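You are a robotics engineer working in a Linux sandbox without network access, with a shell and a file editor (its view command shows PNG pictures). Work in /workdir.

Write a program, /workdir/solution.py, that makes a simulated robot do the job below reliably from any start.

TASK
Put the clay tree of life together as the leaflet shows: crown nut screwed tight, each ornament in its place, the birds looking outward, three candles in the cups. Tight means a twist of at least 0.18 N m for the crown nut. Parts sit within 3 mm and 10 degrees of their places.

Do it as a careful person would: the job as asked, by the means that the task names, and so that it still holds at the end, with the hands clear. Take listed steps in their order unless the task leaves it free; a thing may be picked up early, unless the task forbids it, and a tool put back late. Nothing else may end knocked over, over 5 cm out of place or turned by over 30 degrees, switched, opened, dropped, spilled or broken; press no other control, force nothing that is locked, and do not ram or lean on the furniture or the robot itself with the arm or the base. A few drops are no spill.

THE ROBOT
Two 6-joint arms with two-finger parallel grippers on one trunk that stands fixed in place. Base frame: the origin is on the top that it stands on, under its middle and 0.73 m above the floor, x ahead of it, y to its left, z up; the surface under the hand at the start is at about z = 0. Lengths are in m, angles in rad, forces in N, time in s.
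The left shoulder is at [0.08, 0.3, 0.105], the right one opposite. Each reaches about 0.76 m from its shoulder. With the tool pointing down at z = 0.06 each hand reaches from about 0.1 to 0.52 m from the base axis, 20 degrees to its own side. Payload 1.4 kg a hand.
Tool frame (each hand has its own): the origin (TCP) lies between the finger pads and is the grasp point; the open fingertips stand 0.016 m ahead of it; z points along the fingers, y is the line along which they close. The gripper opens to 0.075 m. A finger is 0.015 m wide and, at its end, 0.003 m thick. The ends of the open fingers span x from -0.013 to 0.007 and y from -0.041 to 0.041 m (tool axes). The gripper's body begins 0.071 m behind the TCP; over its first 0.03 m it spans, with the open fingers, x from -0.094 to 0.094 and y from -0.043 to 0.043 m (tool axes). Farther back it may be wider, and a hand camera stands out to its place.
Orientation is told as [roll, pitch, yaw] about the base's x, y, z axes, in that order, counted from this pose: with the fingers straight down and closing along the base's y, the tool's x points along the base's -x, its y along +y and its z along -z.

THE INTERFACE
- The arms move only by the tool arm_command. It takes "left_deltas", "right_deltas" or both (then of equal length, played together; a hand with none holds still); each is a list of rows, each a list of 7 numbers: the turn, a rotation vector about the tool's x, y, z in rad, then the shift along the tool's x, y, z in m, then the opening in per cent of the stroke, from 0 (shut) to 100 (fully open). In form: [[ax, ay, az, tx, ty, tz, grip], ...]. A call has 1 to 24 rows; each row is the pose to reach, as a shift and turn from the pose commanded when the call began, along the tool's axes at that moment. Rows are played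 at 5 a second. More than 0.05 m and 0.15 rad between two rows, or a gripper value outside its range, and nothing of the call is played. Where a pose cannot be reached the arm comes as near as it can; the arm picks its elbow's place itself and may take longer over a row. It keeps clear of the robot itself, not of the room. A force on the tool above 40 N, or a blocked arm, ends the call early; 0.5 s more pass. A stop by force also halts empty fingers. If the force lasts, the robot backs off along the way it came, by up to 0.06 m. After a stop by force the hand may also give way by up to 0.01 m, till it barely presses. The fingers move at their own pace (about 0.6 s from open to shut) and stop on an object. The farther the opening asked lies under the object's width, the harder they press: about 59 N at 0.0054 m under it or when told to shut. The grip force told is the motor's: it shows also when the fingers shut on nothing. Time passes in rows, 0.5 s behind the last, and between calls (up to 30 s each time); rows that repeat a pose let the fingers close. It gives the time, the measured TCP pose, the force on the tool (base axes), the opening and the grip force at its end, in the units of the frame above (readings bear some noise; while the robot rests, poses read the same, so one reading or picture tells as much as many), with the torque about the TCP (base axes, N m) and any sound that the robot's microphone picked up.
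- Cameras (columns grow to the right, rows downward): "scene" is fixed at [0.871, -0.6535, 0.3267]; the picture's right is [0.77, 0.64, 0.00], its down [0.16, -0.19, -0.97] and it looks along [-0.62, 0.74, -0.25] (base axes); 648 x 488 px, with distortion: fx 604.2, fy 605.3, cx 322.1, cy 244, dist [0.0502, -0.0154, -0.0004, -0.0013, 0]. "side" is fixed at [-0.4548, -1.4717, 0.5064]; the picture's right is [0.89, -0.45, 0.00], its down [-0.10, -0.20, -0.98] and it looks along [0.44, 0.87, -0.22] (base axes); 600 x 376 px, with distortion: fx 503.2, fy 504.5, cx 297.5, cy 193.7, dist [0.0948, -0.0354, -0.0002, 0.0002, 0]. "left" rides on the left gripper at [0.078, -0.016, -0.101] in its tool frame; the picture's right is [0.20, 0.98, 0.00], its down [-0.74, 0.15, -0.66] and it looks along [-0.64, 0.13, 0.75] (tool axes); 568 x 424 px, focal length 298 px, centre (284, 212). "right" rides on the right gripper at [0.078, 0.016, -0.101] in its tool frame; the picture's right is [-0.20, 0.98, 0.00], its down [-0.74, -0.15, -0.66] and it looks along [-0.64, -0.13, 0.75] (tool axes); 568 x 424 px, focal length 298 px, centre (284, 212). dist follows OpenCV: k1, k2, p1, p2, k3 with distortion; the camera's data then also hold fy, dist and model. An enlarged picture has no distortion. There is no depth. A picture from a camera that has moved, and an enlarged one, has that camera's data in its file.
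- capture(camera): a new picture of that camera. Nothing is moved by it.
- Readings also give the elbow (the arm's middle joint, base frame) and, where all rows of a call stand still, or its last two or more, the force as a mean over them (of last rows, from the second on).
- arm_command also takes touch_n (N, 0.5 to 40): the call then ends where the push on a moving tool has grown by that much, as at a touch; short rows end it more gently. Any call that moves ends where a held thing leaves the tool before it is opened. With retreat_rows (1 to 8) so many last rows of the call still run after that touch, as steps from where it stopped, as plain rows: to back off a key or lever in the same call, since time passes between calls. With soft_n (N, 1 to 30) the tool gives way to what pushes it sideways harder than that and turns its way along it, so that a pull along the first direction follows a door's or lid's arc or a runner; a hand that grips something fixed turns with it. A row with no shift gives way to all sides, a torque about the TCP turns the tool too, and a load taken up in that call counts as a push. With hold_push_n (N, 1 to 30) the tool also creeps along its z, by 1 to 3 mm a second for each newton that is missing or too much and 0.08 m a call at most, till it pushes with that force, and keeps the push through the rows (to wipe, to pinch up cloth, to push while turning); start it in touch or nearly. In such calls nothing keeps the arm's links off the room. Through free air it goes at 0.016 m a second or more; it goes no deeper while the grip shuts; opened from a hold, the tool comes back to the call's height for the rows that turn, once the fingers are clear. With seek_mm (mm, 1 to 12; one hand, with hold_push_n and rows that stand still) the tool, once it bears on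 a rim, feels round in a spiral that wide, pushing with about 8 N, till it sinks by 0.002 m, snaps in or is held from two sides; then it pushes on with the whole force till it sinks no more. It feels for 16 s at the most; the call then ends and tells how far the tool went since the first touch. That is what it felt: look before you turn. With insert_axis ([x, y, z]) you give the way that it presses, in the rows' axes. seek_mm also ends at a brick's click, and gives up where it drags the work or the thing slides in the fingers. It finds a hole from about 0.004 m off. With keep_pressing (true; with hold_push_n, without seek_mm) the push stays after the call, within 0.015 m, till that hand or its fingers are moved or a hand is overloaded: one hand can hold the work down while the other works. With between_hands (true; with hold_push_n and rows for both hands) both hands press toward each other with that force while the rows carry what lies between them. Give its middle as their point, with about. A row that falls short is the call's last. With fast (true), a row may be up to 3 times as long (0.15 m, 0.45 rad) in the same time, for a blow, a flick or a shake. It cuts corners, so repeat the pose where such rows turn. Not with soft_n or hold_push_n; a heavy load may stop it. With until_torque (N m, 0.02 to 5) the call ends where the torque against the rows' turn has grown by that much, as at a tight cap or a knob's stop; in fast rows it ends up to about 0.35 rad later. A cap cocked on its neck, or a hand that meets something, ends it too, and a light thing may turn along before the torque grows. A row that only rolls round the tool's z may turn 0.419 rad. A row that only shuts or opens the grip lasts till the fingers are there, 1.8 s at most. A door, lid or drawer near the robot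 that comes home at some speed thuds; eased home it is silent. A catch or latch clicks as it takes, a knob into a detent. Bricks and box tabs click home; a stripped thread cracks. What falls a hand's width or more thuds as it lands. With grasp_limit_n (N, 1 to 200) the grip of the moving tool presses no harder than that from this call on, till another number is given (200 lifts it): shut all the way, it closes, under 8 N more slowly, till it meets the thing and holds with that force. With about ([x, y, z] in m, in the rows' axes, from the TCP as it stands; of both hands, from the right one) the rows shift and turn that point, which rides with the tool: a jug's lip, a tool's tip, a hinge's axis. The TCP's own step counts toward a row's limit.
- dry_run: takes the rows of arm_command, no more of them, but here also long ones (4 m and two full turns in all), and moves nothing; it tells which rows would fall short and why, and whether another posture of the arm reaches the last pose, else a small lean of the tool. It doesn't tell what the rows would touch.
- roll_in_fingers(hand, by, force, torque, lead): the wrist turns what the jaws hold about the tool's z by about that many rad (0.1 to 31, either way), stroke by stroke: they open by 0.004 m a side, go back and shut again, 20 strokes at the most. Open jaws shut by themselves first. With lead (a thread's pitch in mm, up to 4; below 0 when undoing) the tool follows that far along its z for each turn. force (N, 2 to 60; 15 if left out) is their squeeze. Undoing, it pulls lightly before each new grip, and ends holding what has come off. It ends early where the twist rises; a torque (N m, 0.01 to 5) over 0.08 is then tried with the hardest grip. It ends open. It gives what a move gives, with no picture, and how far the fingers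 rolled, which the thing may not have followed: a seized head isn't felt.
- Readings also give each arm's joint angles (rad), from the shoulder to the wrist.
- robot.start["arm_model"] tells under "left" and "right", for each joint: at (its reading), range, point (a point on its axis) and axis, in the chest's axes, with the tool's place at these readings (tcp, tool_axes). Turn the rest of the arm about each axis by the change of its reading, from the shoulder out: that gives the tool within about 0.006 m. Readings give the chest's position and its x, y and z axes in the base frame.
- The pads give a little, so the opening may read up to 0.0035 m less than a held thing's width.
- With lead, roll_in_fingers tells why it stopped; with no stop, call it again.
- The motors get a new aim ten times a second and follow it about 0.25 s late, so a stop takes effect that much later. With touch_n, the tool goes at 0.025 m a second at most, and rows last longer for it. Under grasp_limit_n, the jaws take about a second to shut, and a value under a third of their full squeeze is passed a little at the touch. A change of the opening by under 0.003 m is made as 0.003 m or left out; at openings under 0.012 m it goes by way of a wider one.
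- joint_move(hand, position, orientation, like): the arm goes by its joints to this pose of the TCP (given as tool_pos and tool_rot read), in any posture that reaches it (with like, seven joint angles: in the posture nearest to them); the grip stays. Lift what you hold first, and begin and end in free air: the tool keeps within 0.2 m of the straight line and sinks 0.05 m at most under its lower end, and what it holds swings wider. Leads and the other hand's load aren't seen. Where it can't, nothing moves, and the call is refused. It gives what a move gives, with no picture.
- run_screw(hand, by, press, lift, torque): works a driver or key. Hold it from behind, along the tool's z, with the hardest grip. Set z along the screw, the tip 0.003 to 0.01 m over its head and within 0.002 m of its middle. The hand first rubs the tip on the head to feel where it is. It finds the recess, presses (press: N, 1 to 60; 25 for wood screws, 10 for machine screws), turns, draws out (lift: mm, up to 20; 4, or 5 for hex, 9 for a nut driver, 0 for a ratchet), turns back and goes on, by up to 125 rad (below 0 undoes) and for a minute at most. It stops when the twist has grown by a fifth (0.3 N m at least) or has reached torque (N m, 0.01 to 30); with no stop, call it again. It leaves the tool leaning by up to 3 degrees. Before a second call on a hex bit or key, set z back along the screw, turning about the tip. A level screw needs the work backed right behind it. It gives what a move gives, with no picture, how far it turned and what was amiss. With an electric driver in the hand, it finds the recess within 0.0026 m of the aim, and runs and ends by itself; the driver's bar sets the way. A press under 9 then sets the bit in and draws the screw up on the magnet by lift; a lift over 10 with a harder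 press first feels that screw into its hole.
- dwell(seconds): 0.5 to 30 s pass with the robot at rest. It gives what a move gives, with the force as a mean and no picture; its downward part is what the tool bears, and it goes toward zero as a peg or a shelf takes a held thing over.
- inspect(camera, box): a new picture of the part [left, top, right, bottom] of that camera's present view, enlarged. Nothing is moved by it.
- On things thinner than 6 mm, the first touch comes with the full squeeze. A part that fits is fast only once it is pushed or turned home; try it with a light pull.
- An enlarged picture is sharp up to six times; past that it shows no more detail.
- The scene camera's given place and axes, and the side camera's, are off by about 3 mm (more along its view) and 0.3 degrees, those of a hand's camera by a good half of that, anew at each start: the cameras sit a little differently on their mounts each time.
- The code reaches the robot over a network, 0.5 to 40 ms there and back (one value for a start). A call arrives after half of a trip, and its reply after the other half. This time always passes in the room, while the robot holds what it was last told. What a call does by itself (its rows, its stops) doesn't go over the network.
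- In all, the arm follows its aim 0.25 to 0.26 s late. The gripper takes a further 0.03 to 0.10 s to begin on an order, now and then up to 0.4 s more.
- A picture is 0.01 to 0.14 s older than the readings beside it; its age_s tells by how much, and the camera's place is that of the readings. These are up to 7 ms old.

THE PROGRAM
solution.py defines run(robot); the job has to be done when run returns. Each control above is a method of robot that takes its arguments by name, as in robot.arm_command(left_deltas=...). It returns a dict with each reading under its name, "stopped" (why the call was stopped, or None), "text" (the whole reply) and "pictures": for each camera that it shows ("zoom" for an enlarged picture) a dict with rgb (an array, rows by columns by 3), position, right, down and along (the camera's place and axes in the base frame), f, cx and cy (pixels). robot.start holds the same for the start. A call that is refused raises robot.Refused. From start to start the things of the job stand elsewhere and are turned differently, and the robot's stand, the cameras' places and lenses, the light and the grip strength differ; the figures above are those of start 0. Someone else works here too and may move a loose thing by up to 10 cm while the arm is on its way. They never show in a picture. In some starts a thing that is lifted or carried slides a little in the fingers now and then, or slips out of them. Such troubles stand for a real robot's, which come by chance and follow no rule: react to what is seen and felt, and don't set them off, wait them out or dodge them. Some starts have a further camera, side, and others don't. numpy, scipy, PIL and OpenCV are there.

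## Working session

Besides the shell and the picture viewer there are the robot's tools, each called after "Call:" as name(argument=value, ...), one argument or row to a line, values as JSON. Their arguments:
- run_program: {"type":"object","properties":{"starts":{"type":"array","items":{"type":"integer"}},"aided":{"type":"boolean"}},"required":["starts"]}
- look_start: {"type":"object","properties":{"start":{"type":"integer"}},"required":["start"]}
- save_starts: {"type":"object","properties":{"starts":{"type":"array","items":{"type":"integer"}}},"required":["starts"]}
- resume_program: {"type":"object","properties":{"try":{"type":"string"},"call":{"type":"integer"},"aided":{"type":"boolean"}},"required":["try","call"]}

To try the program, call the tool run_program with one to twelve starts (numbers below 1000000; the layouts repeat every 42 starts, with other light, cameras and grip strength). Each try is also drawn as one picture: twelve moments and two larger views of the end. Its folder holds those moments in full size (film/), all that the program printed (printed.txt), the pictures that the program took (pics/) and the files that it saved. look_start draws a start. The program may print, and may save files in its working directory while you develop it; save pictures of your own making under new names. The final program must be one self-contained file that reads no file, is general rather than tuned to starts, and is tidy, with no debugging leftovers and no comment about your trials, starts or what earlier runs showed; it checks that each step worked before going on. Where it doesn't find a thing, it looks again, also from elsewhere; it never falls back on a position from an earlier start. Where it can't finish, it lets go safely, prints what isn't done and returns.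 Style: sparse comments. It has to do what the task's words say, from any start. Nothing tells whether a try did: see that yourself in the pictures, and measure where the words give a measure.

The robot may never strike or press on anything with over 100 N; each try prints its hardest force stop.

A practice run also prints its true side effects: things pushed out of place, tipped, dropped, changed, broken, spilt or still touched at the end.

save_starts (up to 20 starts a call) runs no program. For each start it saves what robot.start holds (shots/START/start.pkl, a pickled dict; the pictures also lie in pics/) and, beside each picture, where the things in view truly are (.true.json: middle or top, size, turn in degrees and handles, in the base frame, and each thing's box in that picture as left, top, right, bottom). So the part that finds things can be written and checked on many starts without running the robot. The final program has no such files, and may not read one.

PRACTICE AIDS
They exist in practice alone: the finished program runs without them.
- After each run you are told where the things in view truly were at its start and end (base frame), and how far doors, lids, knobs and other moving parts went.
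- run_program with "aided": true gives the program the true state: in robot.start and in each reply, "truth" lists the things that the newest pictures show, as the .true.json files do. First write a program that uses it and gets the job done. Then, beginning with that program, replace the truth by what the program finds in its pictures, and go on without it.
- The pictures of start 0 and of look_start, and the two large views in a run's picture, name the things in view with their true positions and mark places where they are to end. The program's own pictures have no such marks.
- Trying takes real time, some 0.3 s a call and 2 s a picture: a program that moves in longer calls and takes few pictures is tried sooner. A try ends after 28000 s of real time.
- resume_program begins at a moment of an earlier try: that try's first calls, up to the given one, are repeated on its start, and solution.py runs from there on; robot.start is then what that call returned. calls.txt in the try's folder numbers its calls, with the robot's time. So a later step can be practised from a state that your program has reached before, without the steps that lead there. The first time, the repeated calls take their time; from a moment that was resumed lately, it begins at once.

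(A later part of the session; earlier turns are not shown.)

```bash
cd /workdir; wc -l src/*.py; cat src/i_job.py
```

```text
   174 src/a_geom.py
   163 src/b_shapes.py
   397 src/c_vision.py
   244 src/d_world.py
   206 src/e_arm.py
   136 src/f_plan.py
   399 src/g_eyes.py
   462 src/h_hands.py
   367 src/i_job.py
  2548 total


# ---------------------------------------------------------------- the job

Leg = namedtuple("Leg", "cost arm thing grasp width end")


def leaflet_steps(kinds):
    """The leaflet's steps (mm). The foot's -y is its front and its -x the left."""
    def step(name, kind, host, at, depth, yaw=0.0):
        steps.append(Place(name, kinds[kind], pose(spin(2, yaw), np.array(at) * MM), host, depth * MM))
        return steps[-1]

    steps = []
    base = step("foot", "foot", None, (0, 0, 0), 0)
    sides = (("left", -1), ("right", 1))
    for kind, row, y in (("pomegranate", "front", -41), ("cactus", "back", 41)):
        for side, s in sides:
            step(f"{row} {side} {kind}", kind, base, (36 * s, y, 21.6), 15.3)
    long = step("long bough", "long bough", base, (0, 0, 50.5), 98.5)
    for kind, (side, s) in zip(("pink flower", "orange flower"), sides):
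        step(kind, kind, long, (90 * s, 0, 18.5), 15.3)
    middle = step("bead", "bead", base, (0, 0, 76.3), 72.7)
    short = step("short bough", "short bough", base, (0, 0, 112.2), 36.8)
    crown = step("crown nut", "crown nut", base, (0, 0, 144), 5)
    for low, high in ((long, middle), (middle, short), (short, crown)):
        low.above, high.below = high, low
    for kind, (side, s) in zip(("teal bird", "yellow bird"), sides):
        step(kind, kind, short, (52 * s, 0, 26.5), 15, np.pi * (s < 0))
    step("top candle", "candle", crown, (0, 0, 18), 16)
    for side, s in sides:
        step(f"{side} candle", "candle", long, (135 * s, 0, 38), 16)
    return steps


class Job(Hands):
    """Chooses the acts, and takes stock after a trouble."""

    def __init__(self, robot):
        super().__init__(robot)
        self.steps = leaflet_steps(self.kinds)
        self.named = {place.name: place for place in self.steps}
        self.kit = [place.kind for place in self.steps]
        self.surveyed = self.stand_chosen = self.tight = self.reviewed = False
        self.turns, self.setbacks = Counter(), (Trouble, robot.Refused, ValueError)

    def ghosts(self, before=None):
        """The parts that are still to come, up to a place."""
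        return [Thing(p.kind, p.pose) for p in itertools.takewhile(lambda p: p is not before, self.steps) if not p.part]

    def swept(self):
        """Where the long bough may get to when the tree turns along with the nut."""
        place = self.named["long bough"]
        return [Thing(place.kind, swivelled(place.pose, -a * DEG)) for a in (15, 30, 45) if not self.tight]

    def free_spots(self, thing, count):
        """Random lays on the table, away from everything and from the tree to come."""
        kind, rng, same = thing.kind, self.rng, thing.kind.resting(thing.pose[:3, :3])
        lays, rests, laid = map(np.array, zip(*kind.lays, (same, same, 6.5)))
        pick = rng.integers(len(lays), size=20 * count)
        at = rng.uniform([0.13, -0.5, 0], [0.48, 0.5, 0], (len(pick), 3))
        frames = pose(spin(2, rng.uniform(0, 2 * np.pi, len(pick))), at)
        spots, rests = frames @ lays[pick], frames @ rests[pick]
        ghosts = [g for g in self.ghosts() + self.swept() if thing is not self.foot]
        X = apply(spots, kind.balls[::3])
        free = (distances(self.standing(thing) + ghosts, X, 0.0) > 0.032) & (beyond(self.yard, X).max(1) < 0.01)
        free = np.flatnonzero(free)[:count]
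        crowd = 0.04 - distances(self.loose(thing), at[free, None], 0.05)
        return spots[free], rests[free], laid[pick[free]] + 15 * crowd

    def route(self, thing, place, direct, batches, without=()):
        """The first leg of the cheapest way to a place: straight there, or to a spot from where it goes on better."""
        kind, things = thing.kind, self.obstacles(thing, *without)
        ways, extra = place.ways()
        later = things + self.ghosts(place)
        holds = kind.holds + (kind.spare_holds(thing.pose) if batches and thing.pose[2, 2] < 0.9 else [])
        unease = self.unease(holds)
        taking = np.min([[self.costs(arm, holds, thing.pose @ kind.copies, away, things) for arm in self.arms]
                         for away in self.exits(thing)], 0)
        take = taking.min(2) + unease + self.whim((2, 1))
        put = np.array([(self.costs(arm, holds, ways, place.rise * EZ, later) + extra).min(1) for arm in self.arms])
        put += [[self.unwatched(arm, place.pose[:3, 3]) * bool(place.on)] for arm in self.arms]
        put[:, len(kind.holds):] = np.inf

        def at(spots, other_end):
            poses = (spots[:, None] @ kind.copies).reshape(-1, 4, 4)
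            cost = np.full((*take.shape, len(poses)), np.inf)
            for arm, row, wanted in zip(self.arms, cost, np.isfinite(other_end)):
                if wanted.any():
                    row[wanted] = self.costs(arm, list(itertools.compress(holds, wanted)), poses, 0.025 * EZ, later)
            return cost.reshape(*take.shape, len(spots), len(kind.copies)).min(3)

        totals, ends = [take + put + (0 if direct else np.inf)], [place]
        hopeless = np.isinf(take.min()) or direct and np.isinf(put.min())
        for _ in range(0 if hopeless else batches):
            spots, rests, laid = self.free_spots(thing, 40)
            there, again = at(spots, take), at(rests, put)
            onward = (again + (put + unease)[..., None]).min((0, 1))
            onward = np.minimum(onward, 9 + 2 * np.minimum(there, again).min(1).clip(0, 2).sum(0))
            totals += list(np.moveaxis(take[..., None] + there + onward + laid + 1.0, 2, 0))
            ends += [Place("free spot", kind, spot) for spot in spots]
            if np.min(totals) < 6.5:
                break
        k, a, g = np.unravel_index(np.argmin(totals), np.shape(totals))
        return Leg(totals[k][a, g], self.arms[a], thing, kind.copies[np.argmin(taking[a, g])] @ holds[g].grasp, holds[g].width, ends[k])

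    def carry(self, leg):
        self.take(leg.arm, leg.thing, leg.grasp, leg.width)
        if leg.end.on is None:
            self.set_down(leg.arm, leg.end)
            return self.seek(0.06)
        for retries in range(3):
            try:
                return self.insert(leg.arm, leg.end, retries)
            except Trouble as trouble:
                if not leg.arm.load or retries == 2 or isinstance(trouble, NoWay):
                    raise
            self.withdraw(leg.arm)
            self.find_foot()
            self.look_at_load(leg.arm)

    def shut_in(self, thing, ghost):
        """Whether a part to come would touch a loose thing or keep the hands from it."""
        def access(holds, things):
            return min(self.costs(arm, holds, thing.pose @ thing.kind.copies, 0.025 * EZ, things).min() for arm in self.arms)

        if norm(thing.centre - ghost.centre) > thing.kind.radius + ghost.kind.radius + 0.1:
            return False
        if distances([ghost], thing.balls[None], 0.0)[0] < 0.006 + 0.12 * ghost.kind.radius:
            return True
        rest = self.fixed() + [t for t in self.things if t.host or t is self.foot and t.kind is not ghost.kind]
        holds = thing.kind.holds
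        if np.isinf(access(holds, rest)):
            holds = holds + thing.kind.spare_holds(thing.pose)
        cost = access(holds, rest + [ghost])
        return cost > 2.5 and cost > access(holds, rest) + 1

    def move_aside(self, things):
        """Moves the first of the things that can be moved; tells whether there was one."""
        for thing in things:
            leg = self.route(thing, next(p for p in self.steps[::-1] if p.kind is thing.kind), False, 3)
            if np.isfinite(leg.cost):
                self.carry(leg)
                return True
        return False

    def fill(self, place):
        """Makes one move toward filling a place."""
        if not any(t.kind is place.kind for t in self.things if t.host is None):
            self.seek(0.45)
        parts, ghost = [t for t in self.things if t.kind is place.kind and t.host is None], Thing(place.kind, place.pose)
        others = self.loose(*parts)
        if not parts:
            raise Lost(f"no {place.kind.name} is to be found")
        if self.move_aside(t for t in others if self.shut_in(t, ghost)):
            return
        if any(distances([ghost], t.balls[None], 0.0)[0] < 0.002 for t in others):
            raise NoWay("a thing that cannot be moved is in the way")
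        for batches, enough in ((0, 4.5), (4, 8.0)):
            leg = min((self.route(t, place, True, batches) for t in parts), key=lambda leg: leg.cost)
            if leg.cost < enough:
                return self.carry(leg)
        near = sorted(others, key=lambda t: min(norm(t.centre - u.centre) for u in parts + [ghost]) - t.kind.radius)
        for without in [[t] for t in near[:8]] + [near[:4]]:
            if any(self.route(t, place, True, 2, without).cost < leg.cost - 2.5 for t in parts) and self.move_aside(without):
                return
        if np.isfinite(leg.cost):
            return self.carry(leg)
        for thing in parts:
            self.forget(thing)
        self.leeway = min(self.leeway + 0.01, 0.03)
        raise NoWay(f"the {place.kind.name} cannot be reached")

    def choose_stand(self):
        """Where the foot is to stand: facing the robot, handy for both arms, with little to be cleared away."""
        grid = np.mgrid[0.18:0.42:0.012, -0.42:0.421:0.012, -120:-59:15].reshape(3, -1).T
        facing = pose(spin(2, -np.pi / 2))
        stands = np.concatenate([[self.foot.kind.like(self.foot.pose, facing)], pose(spin(2, grid[:, 2] * DEG), grid * [1, 1, 0])])
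        x, y, moved = stands[:, 0, 3], stands[:, 1, 3], np.arange(len(stands)) > 0
        cost = ((x - 0.3) / 0.11) ** 4 + np.hypot(y, 0.1) / 0.08 + ((heading(stands) + np.pi / 2) / 0.7) ** 2 + moved + self.whim(len(x))
        cost += 15 * np.maximum(0.35 - cdist(stands[:, :3, 3], list(BASE.values())).min(1), 0)
        base, boughs = apply(stands, np.zeros((1, 3)) + 0.01 * EZ), apply(stands, np.outer(np.linspace(-0.14, 0.14, 9), EX) + 0.075 * EZ)
        rim = base + np.c_[disc(0, 0, 0.074, 24), np.zeros(24)]
        cost += 50 * moved * (distances(self.fixed(), rim, 0.0) < 0.012) + 50 * (distances(self.fixed(), boughs, 0.025) < 0.015)
        cost += 40 * (0.04 - distances([t for t in self.fixed() if "rack" not in t.kind.name], boughs, 0.11)).clip(0.0)
        cost += 100 * np.maximum(beyond(self.yard, np.hstack([rim, boughs])).max(1) - 0.01, 0)
        for thing in self.loose():
            upright = thing.kind.pinned and thing.pose[2, 2] > 0.9
            local = apply(inv(stands), thing.balls[::4])
            in_way = moved & (np.linalg.norm(local[..., :2], axis=-1).min(1) < 0.095)
            for yaw, name in ((0, "long bough"), (-30, "crown nut")):
                if self.kit.index(thing.kind) > self.steps.index(self.named[name]):
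                    in_way |= (np.abs(local @ spin(2, yaw * DEG))[..., :2] < [0.18, 0.045]).all(2).any(1)
            cost += (0.8 + 1.2 * upright) * in_way
        best = np.argsort(cost)[:300]
        for place in (self.named["long bough"], self.named["short bough"]):
            holds, poses = place.kind.holds, (stands[best, None] @ place.seat @ place.kind.copies).reshape(-1, 4, 4)
            put = np.min([self.costs(arm, holds, poses, place.rise * EZ, self.fixed() + [self.unseen]) for arm in self.arms], 0)
            cost[best] += 2 * (put + self.unease(holds)[:, None]).min(0).reshape(len(best), -1).min(1).clip(0, 20)
        self.steps[0].seat, self.stand_chosen = stands[best[np.argmin(cost[best])]], True

    def stand_foot(self, place):
        if not self.stand_chosen:
            self.choose_stand()
        off = gap(self.foot.kind.like(self.foot.pose, place.pose), place.pose)
        if norm(off[3:]) > 0.015 or abs(off[2]) > 0.15:
            return self.fill(place)
        self.move(self.foot, levelled(self.foot.kind.like(self.foot.pose, place.pose), self.foot.kind.centre / 4))
        if norm(self.foot.pose[:3, 3] - self.arms[0].sightings[-1][3][:3, 3]) > 0.04:
            return self.learn_both(3)
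        place.part = self.foot

    def screw(self, place):
        if not self.move_aside(t for t in self.loose() if any(self.shut_in(t, ghost) for ghost in self.swept())):
            self.tighten(place)
            self.tight = True

    def straighten(self, place):
        self.turns[place] += 1
        self.face(place)

    def check(self, place, trusted=True):
        """Looks at a placed part from up to three sides. One that is not on its seat counts as loose or lost."""
        thing, tried = place.part, []
        for arm in sorted(self.arms * 2, key=lambda arm: self.rng.random())[:3]:
            self.park(self.other(arm))
            Q, rays = self.viewpoints(arm, thing.centre, 0.18, 0.45, [thing], (10, 55))
            cost = 0.3 * np.linalg.norm((Q - arm.q) * JOINT_EFFORT, axis=1) + sum(3 * rays @ ray for ray, _ in tried)
            if len(Q) and self.visit(arm, Q[np.argmin(cost)]):
                good, fit = self.sits(self.sight([arm], place, thing, True), place)
                if good:
                    return
                tried.append((rays[np.argmin(cost)], fit))
        if tried or not trusted:
            thing.host, plain = None, [fit for _, fit in tried if fit.score > 0.55]
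            if plain:
                self.move(thing, max(plain, key=lambda fit: fit.score).pose)
            else:
                self.forget(thing)
            for p in self.steps:
                if p.part and p.part.carried_by(thing):
                    p.part = None

    def review(self, _):
        """Looks the finished tree over with both hands, and more closely at what stays in doubt."""
        doubtful, middle = self.steps[1:], self.foot.centre + 0.03 * EZ
        for arm in self.arms:
            self.park(self.other(arm))
            Q, rays = self.viewpoints(arm, middle, 0.3, 0.45, self.things, (25, 55))
            cost = 0.3 * np.linalg.norm((Q - arm.q) * JOINT_EFFORT, axis=1) + 2 * np.abs(rays @ self.foot.pose[:3, 0])
            if len(Q) and self.visit(arm, Q[np.argmin(cost)]):
                view = self.look(arm, np.vstack([p.part.points for p in self.steps]), 0.01)
                doubtful = [p for p in doubtful if not self.sits([view], p)[0]]
        for place in doubtful:
            if place.part:
                self.check(place)
        self.reviewed = self.next_task()[0] == self.review

    # ------------------------------------------------------------ after a trouble

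    def withdraw(self, arm):
        """Takes an arm home, with its load if it has one, and sets its command anew."""
        if arm.load and distances(self.standing(arm.load), arm.load.balls[None], 0.0)[0] < 0.004:
            self.bear(arm, arm.load.pose, self.rise_for(arm.load))
        self.travel(arm, arm.home)
        arm.jump(arm.home)
        self.follow_up(arm, True)

    def lay_aside(self, arm):
        spots, _, laid = self.free_spots(arm.load, 300)
        poses = (spots[:, None] @ arm.load.kind.copies).reshape(-1, 4, 4)
        cost = self.holding_costs(arm, poses, 0.025).reshape(len(spots), -1).min(1) + laid
        self.set_down(arm, Place("free spot", arm.load.kind, spots[np.argmin(cost)]))

    def seek(self, spread):
        """Looks for what is lost: first in the places where it may have dropped in, then on the table."""
        if not self.missing():
            return
        near = self.lost_at
        for place in self.steps[1:]:
            if place.way is not None and not place.part and place.on.part and place.kind in self.missing():
                place.part = Thing(place.kind, place.pose @ place.way)
                place.part.host = place.on.part
                self.things.append(place.part)
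                self.check(place, False)
        self.shades = self.ghosts() if self.steps[0].part else []
        try:
            with self.wary(0.085):
                self.search(near, spread)
        finally:
            self.shades = []
        self.fence_in()

    def recover(self, place):
        """Frees the hands, then finds again the foot, the part last worked on and whatever is lost."""
        with self.wary(0.085):
            for arm in sorted(self.arms, key=lambda arm: arm.load is not None):
                self.withdraw(arm)
        self.find_foot()
        for arm in self.arms:
            if arm.load:
                self.lay_aside(arm)
        if place.on and place.part:
            self.check(place)
        if self.surveyed:
            self.seek(0.12)
        self.stand_chosen = False

    # ------------------------------------------------------------ the course of the work

    def begin(self, _):
        for arm in self.arms:
            arm.jump(arm.home)
        self.survey()
        self.surveyed = True

    def next_task(self):
        if not self.surveyed:
            return self.begin, self.steps[0]
        for place in self.steps:
            if not place.part:
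                return (self.fill if place.on else self.stand_foot), place
            if place is self.named["crown nut"] and not self.tight:
                return self.screw, place
            free_to_turn = self.turns[place] < 8 if place.above is None else self.turns[place] < 2 and not place.above.part
            if place.on and free_to_turn and abs(place.askew) > 4.5 * DEG:
                return self.straighten, place
        return self.review, self.steps[0]

    def work(self):
        """Works through the steps, trying other ways after a trouble, till all is done or it has been tried enough."""
        acts, troubles, shaken = Counter(), Counter(), None
        while not self.reviewed and sum(troubles.values()) < 60:
            task, place = (self.recover, shaken) if shaken else self.next_task()
            acts[place] += 1
            if acts[place] > 50 or troubles[place] > 16:
                break
            self.failures = troubles[place]
            if not self.failures:
                self.leeway, self.arms[0].mishaps, self.arms[1].mishaps = 0.0, [], []
            try:
                task(place)
                shaken = None
            except self.setbacks as trouble:
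                print(f"{place.name}: {trouble}")
                troubles[place] += getattr(trouble, "weight", 1)
                shaken = place

    def finish(self):
        """Lets go of what is still held, takes the hands away and tells what is not done."""
        for arm in self.arms:
            with suppress(*self.setbacks):
                if arm.load:
                    self.lay_aside(arm)
            with suppress(*self.setbacks):
                self.park(arm)
        left = [p.name for p in self.steps if not p.part or p.on and abs(p.askew) > 10 * DEG]
        left += ["tightening the crown nut"] * (not self.tight)
        print("Not done: " + ", ".join(left) if left else "The tree of life is put together.")


def run(robot):
    job = Job(robot)
    try:
        job.work()
    finally:
        job.finish()
```

```bash
cd /workdir; cat src/d_world.py
```

```text
# ---------------------------------------------------------------- kinds of things

class Field:
    """Distances from a shape, kept on a grid."""

    def __init__(self, shape, cell):
        points = np.vstack([p.points for p in shape])
        self.cell, self.low = cell, points.min(0) - 12 * cell
        solid = np.zeros(np.ceil(np.ptp(points, axis=0) / cell).astype(int) + 25, bool)
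        for piece in shape:
            a = ((piece.points.min(0) - self.low) / cell).astype(int)
            b = ((piece.points.max(0) - self.low) / cell).astype(int) + 2
            X = np.moveaxis(np.mgrid[a[0]:b[0], a[1]:b[1], a[2]:b[2]], 0, -1) * cell + self.low
            depth = (X @ piece.planes[:, :3].T + piece.planes[:, 3]).max(-1)
            solid[a[0]:b[0], a[1]:b[1], a[2]:b[2]] |= depth < 0.35 * cell
        self.far = (distance_transform_edt(~solid) * cell).astype(np.float32)
        self.skin = np.argwhere(solid & (distance_transform_edt(solid) < 1.5)) * cell + self.low

    def __call__(self, X):
        at = (X - self.low) / self.cell
        inside = np.clip(at, 0, np.array(self.far.shape) - 1)
        i = (inside + 0.5).astype(int)
        return self.far[i[..., 0], i[..., 1], i[..., 2]] + 0.8 * self.cell * np.abs(at - inside).max(-1)


def finger_balls():
    balls = []
    for z, x0, x1, thick in ((14.7, -5.5, 6, 2.6), (11.5, -9, 6.3, 3), (8, -12, 6.5, 3.4), (4, -15, 6.8, 3.8), (-1, -19, 7, 4.4),
                             (-7, -23, 7.5, 5.2), (-14, -29, 8, 6.4), (-22, -35, 8.6, 9), (-31, -44, 9.5, 12), (-42, -70, 11, 18),
                             (-55, -94, 14, 26)):
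        for x in np.linspace(x0 + thick / 2, x1 - thick / 2, int((x1 - x0 - thick) / (thick + 2)) + 2):
            balls.append((x, thick / 2, z, thick / 2))
    return np.array(balls) * MM


FINGER_BALLS = finger_balls()
TOPPLE = 0.006
HAND = {1: finger(1), -1: finger(-1), 0: palm()}


def hand_balls(hand, opening):
    """Balls (x, y, z, radius) in the tool's frame that fill the fingers, the gripper and its camera."""
    s = SIDE[hand]
    body = [(x, y, -88, 19) for x in (-78, -55, -30, -4) for y in (-27, 0, 27)] + [(-44, 0, z, 34) for z in (-120, -150)]
    camera = [(x, -s * x / 5, -112, 9) for x in (5, 20, 35, 50)] + [(84, -s * 17, -109, 23)]
    one = FINGER_BALLS + [0, opening / 2, 0, 0]
    return np.vstack([np.array(camera + body) * MM, one, one * [1, -1, 1, 1]])


# A way to hold a part: the tool's pose in the part's frame, the width there, and how awkward it is.
Hold = namedtuple("Hold", "grasp width awkward")


def between_pads(X):
    """Middle and width of the points (tool's frame) that the pads would close on, and how easily they would slide out."""
    beyond = np.max([X[:, 2] - 0.016, X[:, 0] - 0.006, 0.6 * X[:, 2] - 0.8 * X[:, 0] - 0.014], 0)
    inner, outer = X[beyond < -0.002], X[beyond < 0.001]
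    if len(inner) < 20 or np.ptp(outer[:, 1]) > np.ptp(inner[:, 1]) + 0.0015:
        return 0.0, 0.0, np.inf
    low, high = outer[:, 1].min(), outer[:, 1].max()
    one, other = outer[outer[:, 1] < low + 0.0012, ::2], outer[outer[:, 1] > high - 0.0012, ::2]
    skew = norm(one.mean(0) - other.mean(0)) / (high - low + MM)
    return (low + high) / 2, high - low, 40 * skew ** 2 + 20 / min(len(one), len(other))


def grips(centre, width, tilts, depths, frames=(np.eye(3),), ease=0.0):
    """Ways to hold a place (mm) on a part. A tilt above 0 lowers the camera; depth is how far the place lies from
    the TCP toward the fingertips."""
    found = []
    for frame, tilt, depth in itertools.product(frames, tilts, depths):
        R = frame @ DOWN @ spin(1, -tilt * DEG)
        place = (np.array(centre) - R @ [-2 + depth / 6, 0, depth]) * MM
        found.append(Hold(pose(R, place), width * MM, ease + abs(tilt - 15) / 90 + (depth - min(depths)) / 20))
    return found


class Kind:
    """A sort of thing. Copies are its turns about z that look alike; rests and leans are the tilts (degrees) at which
    it may lie, leans only by chance and at any of the rolls about its z; a pinned one cannot stand on the table.
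    Lays are the poses in which it may be set down, each with the pose that it then sinks to and how unwelcome it is."""

    def __init__(self, name, shape, colour=None, cell=1.0, copies=1, holds=(), rests=(0,), leans=(), rolls=(0,), pinned=False, squeeze=25):
        self.name, self.shape, self.colour = name, shape, colour
        self.pinned, self.squeeze = pinned, squeeze
        self.points = np.vstack([p.points for p in shape])
        self.centre = (self.points.min(0) + self.points.max(0)) / 2
        self.radius = float(np.linalg.norm(self.points - self.centre, axis=1).max())
        self.field = Field(shape, cell * MM)
        skin = self.field.skin
        self.area = 0.27 * len(skin) * (cell * MM) ** 2
        self.balls = skin[np.unique((skin / (3.5 * cell * MM + 0.002)).round(), axis=0, return_index=True)[1]]
        self.round = copies > 2
        self.copies = pose(spin(2, np.arange(copies) * 2 * np.pi / copies))
        self.rests = [self.resting(spin(0, tilt * DEG)) for tilt in rests]
        self.snap = 0.22 if leans else 0.4
        self.lays = [(rest, rest, 0.5 if tilt else 6.0 * self.pinned) for tilt, rest in zip(rests, self.rests) if tilt != 180] * 2
        self.lays += [(shifted(self.resting(spin(0, (tilt + off) * DEG)), TOPPLE * EZ), rest, 2.5)
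                      for tilt, rest in zip(rests, self.rests) for off in (-11, 11) if tilt % 180]
        self.attitudes = [self.resting(spin(2, yaw * DEG) @ spin(0, tilt * DEG) @ spin(2, roll * DEG)) for tilt in (*rests, *leans)
                          for roll in (rolls if tilt in leans and tilt % 180 else [0])
                          for yaw in range(0, 360 if tilt % 180 else max(360 // copies, 45), 15)]
        self.holds = [h for h in holds if self.closes(h)]

    def closes(self, hold):
        balls = hand_balls("left", hold.width + 4 * MM)
        return (self.field(apply(hold.grasp, balls[:, :3])) - balls[:, 3]).min() > 0

    def spare_holds(self, T):
        """Further ways to shift it as it lies in this pose: from above, wherever two faces oppose each other."""
        skin, found = apply(T, self.field.skin), []
        for yaw, tilt in itertools.product(range(0, 360, 15), range(-45, 46, 15)):
            R = spin(2, yaw * DEG) @ DOWN @ spin(1, -tilt * DEG)
            tip = np.r_[apply(T, self.centre)[:2], skin[:, 2].min() + 0.003 + 0.006 * abs(R[2, 0])]
            sure = []
            for shift in np.arange(-0.024, 0.025, 0.003):
                tool = pose(R, tip + shift * unit(R[:, 0] * [1, 1, 0]) - 0.016 * R[:, 2])
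                middle, width, slippery = between_pads(apply(inv(tool), skin))
                awkward = 0.6 + slippery + abs(tilt) / 90 + 20 * abs(shift) + 50 * max(width - 0.03, 0)
                if 0.003 < width < 0.055 and slippery < 3:
                    sure.append(Hold(inv(T) @ tool @ pose(None, middle * EY), 0.002 * np.round(width / 0.002), awkward))
            found += sorted(filter(self.closes, sure), key=lambda hold: hold.awkward)[:1]
        return found

    def resting(self, R):
        """The pose in which it stands turned by R on the table, its middle over the origin."""
        middle = R @ self.centre
        return pose(R, [-middle[0], -middle[1], -(self.points @ R[2]).min()])

    def apart(self, A, B):
        """The angle between two attitudes, as far as they can be told apart."""
        if self.round:
            return angle(A[:3, 2], B[:3, 2])
        return norm(gap(self.like(A, B), B)[:3])

    def like(self, T, model):
        """Of the poses that look the same as T, the one that is turned most like the model."""
        M = T[:3, :3].T @ model[:3, :3]
        a, step = np.arctan2(M[1, 0] - M[0, 1], M[0, 0] + M[1, 1]), 2 * np.pi / len(self.copies)
        return T @ pose(spin(2, a if self.round else step * np.round(a / step)))

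    def settled(self, T):
        """A measured pose made level and set on the table, where it nearly is so."""
        up, middle = T[2, :3], apply(T, self.centre)
        for rest in self.rests:
            true = rest[2, :3]
            if self.round:
                true = spin(2, np.arctan2(up[1], up[0]) - np.arctan2(true[1], true[0])) @ true
            if angle(true, up) < self.snap:
                T = nudged(T, np.r_[turn_of(swing(T[:3, :3] @ true, EZ)), 0, 0, 0], middle)
        low = apply(T, self.points)[:, 2].min()
        return shifted(T, -low * EZ) if low < 0.004 else T


def make_kinds():
    steep, any_way = range(-60, 61, 10), [*range(-60, 61, 10), -135, -120, -105, -90, -75, 75, 90, 105, 120, 135]
    both = [spin(2, 0.0), spin(2, np.pi)]

    def across(slope):
        return [spin(1, -slope * DEG) @ spin(2, a) for a in (np.pi / 2, -np.pi / 2)]

    flat = [s * t for s in (-1, 1) for t in (50, 60, 70, 80, 90, 100)]
    perch = (grips((2, 0, 28.5), 14, range(-120, 121, 15), (3, 9), both)
             + grips((-16, 0, 37), 8.6, flat, (8, 11, 13), across(44), 0.2)
             + grips((2.5, 0, 26), 24.5, flat, (8, 11, 13), across(20), 0.6))
    ornament = dict(copies=24, pinned=True)
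    kinds = [
        Kind("foot", foot(), BLUE, 2, 2, holds=grips((0, 0, 112), 5.6, range(-90, 91, 10), (2,))
             + grips((0, 0, 112), 9, range(-90, 91, 10), (2,), [spin(2, np.pi / 2)]), squeeze=200),
        Kind("long bough", long_bough(), BLUE, 1.5, 2, leans=(92, 180), squeeze=200,
             holds=grips((48, 0, 31), 7, steep, (4,)) + grips((-48, 0, 31), 7, steep, (4,), ease=0.4)),
        Kind("short bough", short_bough(), BLUE, 1, 2, leans=(60, 90, 117, 180), squeeze=40, holds=grips((0, 0, 14), 33.2, steep, (5, 9))
             + grips((52, 0, 33), 14.7, range(-60, 61, 20), (6,), spin(2, np.radians(range(0, 360, 45))), 2.0)),
        Kind("bead", bead(), ORANGE, copies=24, holds=grips((0, 0, 21), 34, any_way, (2, 8)), rests=(0, 90)),
        Kind("crown nut", nut(), YELLOW, copies=24, holds=grips((0, 0, 25), 30, any_way, (2, 8)), rests=(0, 90, 180)),
        Kind("candle", candle(), PURPLE, copies=24, rests=(0, 90),
             holds=grips((0, 0, 46), 18, any_way, (3, 8, 11)) + grips((0, 0, 34), 18, steep, (3, 8, 11), ease=0.1)),
        Kind("pomegranate", pomegranate(), RED, holds=grips((0, 0, 26.6), 28, any_way, (3, 8)),
             rests=(0, 68), leans=(95, 121, 146, 180), **ornament),
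        Kind("cactus", cactus(), GREEN, holds=grips((0, 0, 33), 24.5, any_way, (3, 8)),
             rests=(0, 91), leans=(65, 128, 180), **ornament)]
    for name, colour in (("pink flower", PINK), ("orange flower", ORANGE)):
        kinds.append(Kind(name, flower(colour), colour, holds=grips((0, 0, 26.7), 29.5, any_way, (3, 8)),
                          rests=(0, 59, 93, 180), leans=(125, 160), **ornament))
    for name, colour in (("teal bird", TEAL), ("yellow bird", YELLOW)):
        kinds.append(Kind(name, bird(colour), colour, holds=perch, rests=(90, -90), pinned=True,
                          leans=(0, 65, 117, 180), rolls=range(0, 360, 30)))
    kinds += [Kind("leaflet", leaflet(), cell=4), Kind("pin rack", rack(60, 115), cell=2), Kind("candle rack", rack(30, 85), cell=2),
              Kind("arm mount", arm_mount(), cell=3), Kind("pole", pole(), cell=4)]
    return {kind.name: kind for kind in kinds}


class Thing:
    """A thing on the table or on its host; one that was seen only once keeps that patch."""

    def __init__(self, kind, T=np.eye(4), glimpse=None):
        self.kind, self.pose, self.glimpse = kind, T, glimpse
        self.host = None

    @property
    def points(self):
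        return apply(self.pose, self.kind.points)

    @property
    def centre(self):
        return apply(self.pose, self.kind.centre)

    @property
    def balls(self):
        return apply(self.pose, self.kind.balls)

    def carried_by(self, other):
        return self is other or (self.host is not None and self.host.carried_by(other))

    def clashes(self, things):
        return np.mean(distances(things, self.balls[:, None], 0.0) < 0.001) > 0.1


def distances(things, X, radii):
    """How far each set of balls (X: sets, balls, 3) stays from the things; no more than 0.04 m is told."""
    flat = X.reshape(-1, 3)
    radii = np.broadcast_to(radii, X.shape[:-1]).ravel()
    least = np.full(len(flat), 0.04)
    low, high = (flat - radii[:, None] - 0.04).T.copy(), (flat + radii[:, None] + 0.04).T.copy()
    for thing in things:
        a, b = thing.points.min(0), thing.points.max(0)
        i = np.flatnonzero((low[2] < b[2]) & (low[1] < b[1]) & (high[1] > a[1]) & (low[0] < b[0]) & (high[0] > a[0]))
        if len(i):
            least[i] = np.minimum(least[i], thing.kind.field(apply(inv(thing.pose), flat[i])) - radii[i])
    return least.reshape(X.shape[:-1]).min(-1)


LINK_RADII = np.array([40, 40, 48, 44, 36, 34, 34, 34, 42, 40, 38, 36]) * MM


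def link_balls(points, axes):
    """Middles of the balls that fill upper arm, forearm and wrist, from the joints' points and axes."""
    def between(a, b, shares):
        return a[..., None, :] + np.array(shares)[:, None] * (b - a)[..., None, :]
    shoulder, elbow, knuckle, wrist = (points[..., j, :] for j in (1, 2, 3, 4))
    crook = elbow + 0.06 * np.cross(unit(knuckle - elbow), axes[..., 2, :])
    return np.concatenate([between(shoulder, elbow, (0.55, 0.77, 1)), between(crook, knuckle, np.linspace(0, 1, 6)),
                           between(knuckle, wrist, (0.5, 1)), (wrist + 0.044 * axes[..., 4, :])[..., None, :]], -2)
```

```bash
cd /workdir; cat src/f_plan.py; cat tools/runs.py; cat tools/dev.py; ls runs/049_start1379/*.pkl | head -30
```

```text
# ---------------------------------------------------------------- planning

BACK = 0.045
SLACK = 0.015
JOINT_EFFORT = np.array([1.5, 1.5, 1.2, 0.7, 0.7, 0.5])


class Limb:
    """An arm in some postures, as an obstacle."""
    colour = None

    def __init__(self, arm, postures, margin):
        X, radii = arm.balls(np.array(postures), arm.opening)
        keep = (radii > 0.008) | (np.arange(len(radii)) % 3 == 0)
        self.middles, self.radii = X[:, keep].reshape(-1, 3), np.tile(radii[keep] + margin, len(X))
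        self.points = np.vstack([self.middles - 0.09, self.middles + 0.09])

    def field(self, X):
        return np.concatenate([(cdist(x, self.middles) - self.radii).min(1) for x in np.array_split(X, len(X) // 4000 + 1)])


def beyond(hull, X):
    """How far points lie outside a convex outline on the table."""
    return (X[..., :2] @ hull.equations[:, :2].T + hull.equations[:, 2]).max(-1)


class Unseen:
    """The room that unknown things might fill: under a floor, and beyond the fence round the kit or else far ahead."""
    name, colour, points = "unseen", None, np.array([[-2, -2, 0], [2, 2, 0.3]])

    def __init__(self):
        self.floor, self.fence = -1.0, None

    def field(self, X):
        z = X[:, 2]
        far = 0.87 * (0.43 - X[:, 0]) + 0.5 * z if self.fence is None else 0.8 * z + 0.6 * (0.06 - beyond(self.fence, X))
        return np.minimum(np.maximum(far, z - 0.29), z - self.floor)


def clearance(arm, Q, opening, things):
    """How far links and hand keep from things, table and upper arm."""
    X, radii = arm.balls(Q, opening)
    body = slice(len(LINK_RADII) - 2, len(LINK_RADII) + 19)
    own = (np.linalg.norm(X[:, body, None] - X[:, None, :3], axis=-1) - radii[body, None] - radii[:3]).min((1, 2))
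    return np.min([distances(things, X, radii), 2.5 * (X[..., 2] - radii).min(1) + 0.001, own], 0)


def mount_room(arm, Q):
    """About how far a gripper and its camera stay out of the room that the robot keeps free round the arms' mounts."""
    X = apply(forward(arm.hand, Q - arm.flaws[:6]), [[-0.036, 0, -0.046], [0.068, 0, -0.076]])
    X = np.abs(X - np.where(X[..., 1:2] > 0, BASE["left"], BASE["right"]))
    column = np.linalg.norm(np.maximum(X - 0.097 * EZ, 0), axis=-1) - [0.136, 0.082]
    plate = np.linalg.norm(np.maximum(X[..., 0, :] - [0.025, 0.147, 0.08], 0), axis=-1) - 0.032
    return np.minimum(column.min(-1), plate)


def stations(arm, holds, poses, away, things):
    """For each hold and each pose of a part, the cost of taking it there and shifting it away, or the reverse."""
    grasps, widths, _ = map(np.array, zip(*holds))
    tools = poses[None] @ grasps[:, None]
    stops = [tools, tools @ pose(None, -BACK * EZ), shifted(tools, away)]
    Q, room = arm.solve(np.array(stops))
    room = room.min(0)
    ok = (room > 0.01) & (np.abs(Q - Q[0]).max((0, -1)) < 1.0)
    clear = np.zeros(ok.shape)
    for width in np.unique(widths):
        pick = np.nonzero(ok & (widths == width)[:, None])
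        least = np.full(len(pick[0]), 0.04)
        for stop, share, opening in ((0, 1, SLACK), (1, 0.45, SLACK), (1, 1, SLACK), (2, 0.4, 0), (2, 1, 0)):
            live = least > 0.0005
            if live.any():
                q = (1 - share) * Q[0][pick][live] + share * Q[stop][pick][live]
                least[live] = np.minimum(least[live], clearance(arm, q, width + opening, things))
        clear[pick] = least
    reach = np.linalg.norm(tools[..., :2, 3] - arm.base[:2, 3], axis=-1)
    cost = 0.04 / np.maximum(room, 0.01) + 0.005 / np.maximum(clear, 5e-4) + 0.15 * np.abs(Q[0, ..., 4]) + 0.04 * Q[0, ..., 5] ** 2
    ok, sight = clear > 0.0005, np.linspace(0.35, 1, 6)[:, None] * arm.lens[:3, 3]
    sight = np.vstack([sight, sight - sight[:, 2:] * BACK / sight[-1, 2] * EZ])
    cost[ok] += 150 * np.maximum(0.012 - mount_room(arm, Q[0][ok]), 0)
    cost[ok] += sum(2 * np.exp(-10 * ((Q[0][ok] - q) ** 2).sum(-1)) for q in arm.mishaps)
    cost[ok] += 150 * np.maximum(0.012 - distances(things, apply(tools[ok], sight), 0.0), 0)
    return np.where(ok, cost + 3 * np.maximum(reach - 0.42, 0), np.inf)


def find_path(arm, goal, opening, things, doubts, rng):
    """Postures that lead to the goal at a safe distance from things, from doubtful room and from the mounts, or None.
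    Only near an end that lies closer to one of these may the way do so too."""
    ends = np.array([arm.q, goal])
    tools, slope, slender = arm.forward(ends), 0.5, hand_balls(arm.hand, opening)
    slender = np.vstack([slender[slender[:, 3] < 0.005, :3]] + ([apply(arm.held, arm.load.kind.balls)] if arm.load else []))

    def margins(Q):
        X = apply(arm.forward(Q), slender)
        return np.array([clearance(arm, Q, opening, things), np.minimum(distances(things, X, 0.002), X[..., 2].min(1)),
                         np.minimum(clearance(arm, Q, opening, doubts), distances(doubts, X, 0.002)), 2 * mount_room(arm, Q)])

    least, room = margins(ends)[:, None], min(arm.solve(tools)[1].min() - 0.01, 0.02)
    least[:2] = np.minimum(least[:2], np.maximum(least[1::-1], 0))

    def free(Q):
        away = cdist(arm.forward(Q)[:, :3, 3], tools[:, :3, 3])
        need = np.where(least < 0, least + slope * away, 0.6 * least + 0.18 * away) - 0.001
        return (arm.solve(arm.forward(Q))[1] > room) & (margins(Q) > np.minimum(need.min(2), 0.022)).all(0)

    def passable(a, b):
        Q = np.linspace(a, b, int(norm((b - a) * JOINT_EFFORT) / 0.045) + 3)[1:-1]
        return free(Q[::4]).all() and free(Q).all()

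    if passable(*ends):
        return ends[1:]
    above = arm.solve(np.array([shifted(T, h * EZ) for T in tools for h in (0.04, 0.09, 0.15)]))[0]
    for count, spread, slope in ((60, 0.15, 0.5), (150, 0.3, 0.4), (400, 0.6, 0.18), (150, 0.3, 0.06)):
        along = np.clip(rng.uniform(-0.4, 1.4, (count, 1)), 0, 1)
        nodes = ends[0] + along * (ends[1] - ends[0]) + rng.normal(size=(count, 6)) * rng.uniform(0, spread, (count, 1))
        nodes[:, 1] -= rng.uniform(0, 2 * spread + 0.2, count)
        nodes = np.clip(np.vstack([nodes, above, arm.trail]), JOINT_LOW + 0.12, JOINT_HIGH - 0.12)
        nodes = np.vstack([ends, nodes[free(nodes) & (arm.solve(arm.forward(nodes))[1] > 0.03)]])
        lengths = cdist(nodes * JOINT_EFFORT, nodes * JOINT_EFFORT) + 0.1
        tried = np.zeros(lengths.shape, bool)
        for _ in range(2 * count):
            far, before = dijkstra(lengths, indices=1, return_predecessors=True)
            if far[0] > 1e3:
                break
            way = [0]
            while way[-1] != 1:
                way.append(before[way[-1]])
            for a, b in zip(way, way[1:]):
                if not tried[a, b] and not passable(nodes[a], nodes[b]):
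                    lengths[a, b] = lengths[b, a] = 1e6
                    break
                tried[a, b] = True
            else:
                return nodes[way[1:]]
    return None
# exec after tools/dev.py: replay helpers
import json,pickle,glob,os
from pics import pics_of
class _Stub:
    class Refused(Exception): pass
    def __init__(s,start=0): s.start=pickle.load(open(f'/workdir/shots/{start}/start.pkl','rb')); s.n=0
    def capture(s,camera): return s.start
def rundir(n): return sorted(glob.glob(f'/workdir/runs/{int(n):03d}_*'))[0] if str(n).isdigit() else n
def job_of(statefile):
    st=pickle.load(open(statefile,'rb')); job=Job(_Stub())
    job.things=[Thing(job.kinds[n],T) for n,T,h in st['things']]; job.fixtures=[Thing(job.kinds[n],T) for n,T in st['fixtures']]
    job.yard = ConvexHull(st['yard']) if st.get('yard') is not None else None; job.fence_in(); at=lambda k: None if k is None else job.things[k]
    for t,s in zip(job.things,st['things']): t.host=at(s[2])
    for p,(k,seat) in zip(job.steps,st['parts']):
        p.part=at(k)
        if p.name in('foot','crown nut'): p.seat=seat
    job.foot=job.things[0]; job.__dict__.update(st['flags']); job.rng.bit_generator.state=st['rng']
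    for a,d,k in zip(job.arms,st['arms'],st['loads']):
        a.__dict__.update(d); a.assume(a.flaws); a.load=at(k); a.reading=inverse(a.hand,a.aim)[0]; a.opening=a.grip
    return job
def view_of(job,run,call,hand=None,opening=None):
    cs,fs=pics_of(rundir(run)); cs=cs[len(cs)-len(fs):]; f=fs[cs.index(call)]
    pic=json.load(open(f[:-3]+'json')); pic['rgb']=cv2.imread(f)[:,:,::-1]; v=View(pic)
    if hand is None: hand=min((0,1),key=lambda k:norm(v.pose[:3,3]-BASE[HANDS[k]]))
    a=job.arms[hand]; a.reading=inverse(a.hand,v.pose@inv(a.told_lens))[0]; v.pose=a.camera(a.reading)
    if opening is not None: a.opening=opening
    v.hands=[o for shape,T in a.fingers() for o in outlines(v,shape,T)]
    return v
import sys,glob,pickle,os
sys.path.insert(0,'/workdir/tools')
from mont import mont
import grid
def source(upto='z'): return ''.join(open(f).read() for f in sorted(glob.glob('/workdir/src/?_*.py')) if os.path.basename(f)[0]<=upto)
for _f in sorted(glob.glob('/workdir/src/?_*.py')): exec(compile(open(_f).read(),_f,'exec'))
np.set_printoptions(precision=2,suppress=True,linewidth=170)
def draw(view,items,others=(),up=1,im=None,col=(255,255,255),gain=1):
    if im is None:
        im=(255*(view.rgb[:,:,::-1]/255)**(1/gain)).astype(np.uint8).copy()
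        if up!=1: im=cv2.resize(im,None,fx=up,fy=up,interpolation=cv2.INTER_CUBIC)
    for k,(s,T) in enumerate(items):
        h=[o for j,(s2,P) in enumerate(list(items)+list(others)) if j!=k for o in outlines(view,s2,P)]
        X,n,a,b=contour(view,s,T,h,4/up)
        for p in view.pixels(X)*up: cv2.circle(im,(int(p[0]*16-8),int(p[1]*16-8)),14,col,-1,cv2.LINE_AA,4)
    return im
def aspic(view): return dict(rgb=view.rgb.astype(np.uint8),position=view.pose[:3,3],right=view.pose[:3,0],down=view.pose[:3,1],along=view.pose[:3,2],f=view.f,cx=view.centre[0],cy=view.centre[1])
def rd(r,h):
    T=pose(Rotation.from_euler('xyz',r[h+'_tool_rot']).as_matrix()@DOWN,r[h+'_tool_pos'])
    return T,inverse(h,T)[0]
def sdist(view,piece,T,q):
    uv=view.pixels(apply(inv(view.pose)@T,piece.points)); P=uv[cv2.convexHull(uv.astype(np.float32),returnPoints=False)[:,0]]
    e=np.roll(P,-1,0)-P; k=np.linalg.norm(e,axis=1)>1e-3; n=unit(e[k,::-1]*[1,-1])
    return (q@n.T-(n*P[k]).sum(1)).max(1)
def owned(view,shape,T,others,reach,step=4):
    X,n,a,b=contour(view,shape,T,others,step); uv=view.pixels(X)
    if len(X)<8: return None
    at,cl=find_borders(view,uv,n,a,b,reach,True)
    own=outlines(view,shape,T); Tc=inv(view.pose)@T
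    idx=np.array([k for k,p in enumerate(shape) if Outline(view,p,Tc).shown])
    who=idx[first_hit(view,own,uv-0.3*n)]
    k=cl>0.35
    return (uv+at[:,None]*n)[k],who[k],cl[k]
def bundle(build,P,obs,fixed=(),rounds=(8,5,4,3,3),sig=2.0,belief=None,others=None,colours=None):
    """obs: list of [view,T,T_prior]; P dict of params"""
    names=[k for k in P if k not in fixed]; P=dict(P); P0=dict(P)
    belief=information(0.1,0.03) if belief is None else belief
    for reach in rounds:
        S=build(P); Sd=[build({**P,k:P[k]+0.05}) for k in names]
        H=np.eye(len(names))/sig**2; g=np.array([P[k]-P0[k] for k in names])/sig**2; back=[]; allr=[]
        for i,o in enumerate(obs):
            v,T,Tp=o; m=owned(v,build(P,colours[i]) if colours and colours[i] else S,T,others[i] if others else [],reach)
            if m is None: back.append(None); continue
            q,who,cl=m
            def res(S2,T2,base=None):
                r=np.zeros(len(q)) if base is None else base.copy()
                for k in np.unique(who):
                    if base is not None and S2[k].points.shape==S[k].points.shape and np.allclose(S2[k].points,S[k].points,atol=1e-9): continue
                    r[who==k]=sdist(v,S2[k],T2,q[who==k])
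                return r
            r=res(S,T); allr.append(r)
            A=np.array([(res(s,T,r)-r)/0.05 for s in Sd]).T
            B=np.array([(res(S,nudged(T,e*1e-4))-r)/1e-4 for e in np.eye(6)]).T
            w=cl**2/(1+(r/max(1.2,reach/3))**2)**2/1.5**2
            BB=np.linalg.inv(B.T@(B*w[:,None])+belief); AB=A.T@(B*w[:,None]); gb=B.T@(w*r)+belief@gap(Tp,T)
            H+=A.T@(A*w[:,None])-AB@BB@AB.T; g+=A.T@(w*r)-AB@BB@gb; back.append((BB,AB,gb))
        d=-np.linalg.solve(H,g)
        for k,x in zip(names,d): P[k]+=x
        for o,b in zip(obs,back):
            if b: o[1]=nudged(o[1],-b[0]@(b[2]+b[1].T@d))
    sd=np.sqrt(np.diag(np.linalg.inv(H)))
    print('mad px',np.median(np.abs(np.concatenate(allr))).round(2),' '.join(f'{k}={P[k]:.2f}({s:.2f})' for k,s in zip(names,sd)))
    return P
runs/049_start1379/state_0002_begin_foot.pkl
runs/049_start1379/state_0120_fill_front_left_pomegranate.pkl
runs/049_start1379/state_0120_stand_foot_foot.pkl
runs/049_start1379/state_0123_recover_front_left_pomegranate.pkl
runs/049_start1379/state_0136_fill_front_left_pomegranate.pkl
runs/049_start1379/state_0166_fill_front_right_pomegranate.pkl
runs/049_start1379/state_0196_fill_front_right_pomegranate.pkl
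runs/049_start1379/state_0220_fill_front_right_pomegranate.pkl
runs/049_start1379/state_0241_fill_front_right_pomegranate.pkl
runs/049_start1379/state_0264_fill_front_right_pomegranate.pkl
runs/049_start1379/state_0286_fill_front_right_pomegranate.pkl
runs/049_start1379/state_0307_fill_front_right_pomegranate.pkl
runs/049_start1379/state_0329_fill_front_right_pomegranate.pkl
runs/049_start1379/state_0350_fill_front_right_pomegranate.pkl
runs/049_start1379/state_0371_fill_front_right_pomegranate.pkl
runs/049_start1379/state_0392_fill_front_right_pomegranate.pkl
runs/049_start1379/state_0413_fill_front_right_pomegranate.pkl
runs/049_start1379/state_0435_fill_front_right_pomegranate.pkl
runs/049_start1379/state_0456_fill_front_right_pomegranate.pkl
runs/049_start1379/state_0477_fill_front_right_pomegranate.pkl
runs/049_start1379/state_0499_fill_front_right_pomegranate.pkl
runs/049_start1379/state_0521_fill_front_right_pomegranate.pkl
runs/049_start1379/state_0542_fill_front_right_pomegranate.pkl
runs/049_start1379/state_0563_fill_front_right_pomegranate.pkl
runs/049_start1379/state_0584_fill_front_right_pomegranate.pkl
runs/049_start1379/state_0605_fill_front_right_pomegranate.pkl
runs/049_start1379/state_0626_fill_front_right_pomegranate.pkl
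runs/049_start1379/state_0647_fill_front_right_pomegranate.pkl
runs/049_start1379/state_0668_fill_front_right_pomegranate.pkl
runs/049_start1379/state_0689_fill_front_right_pomegranate.pkl
```

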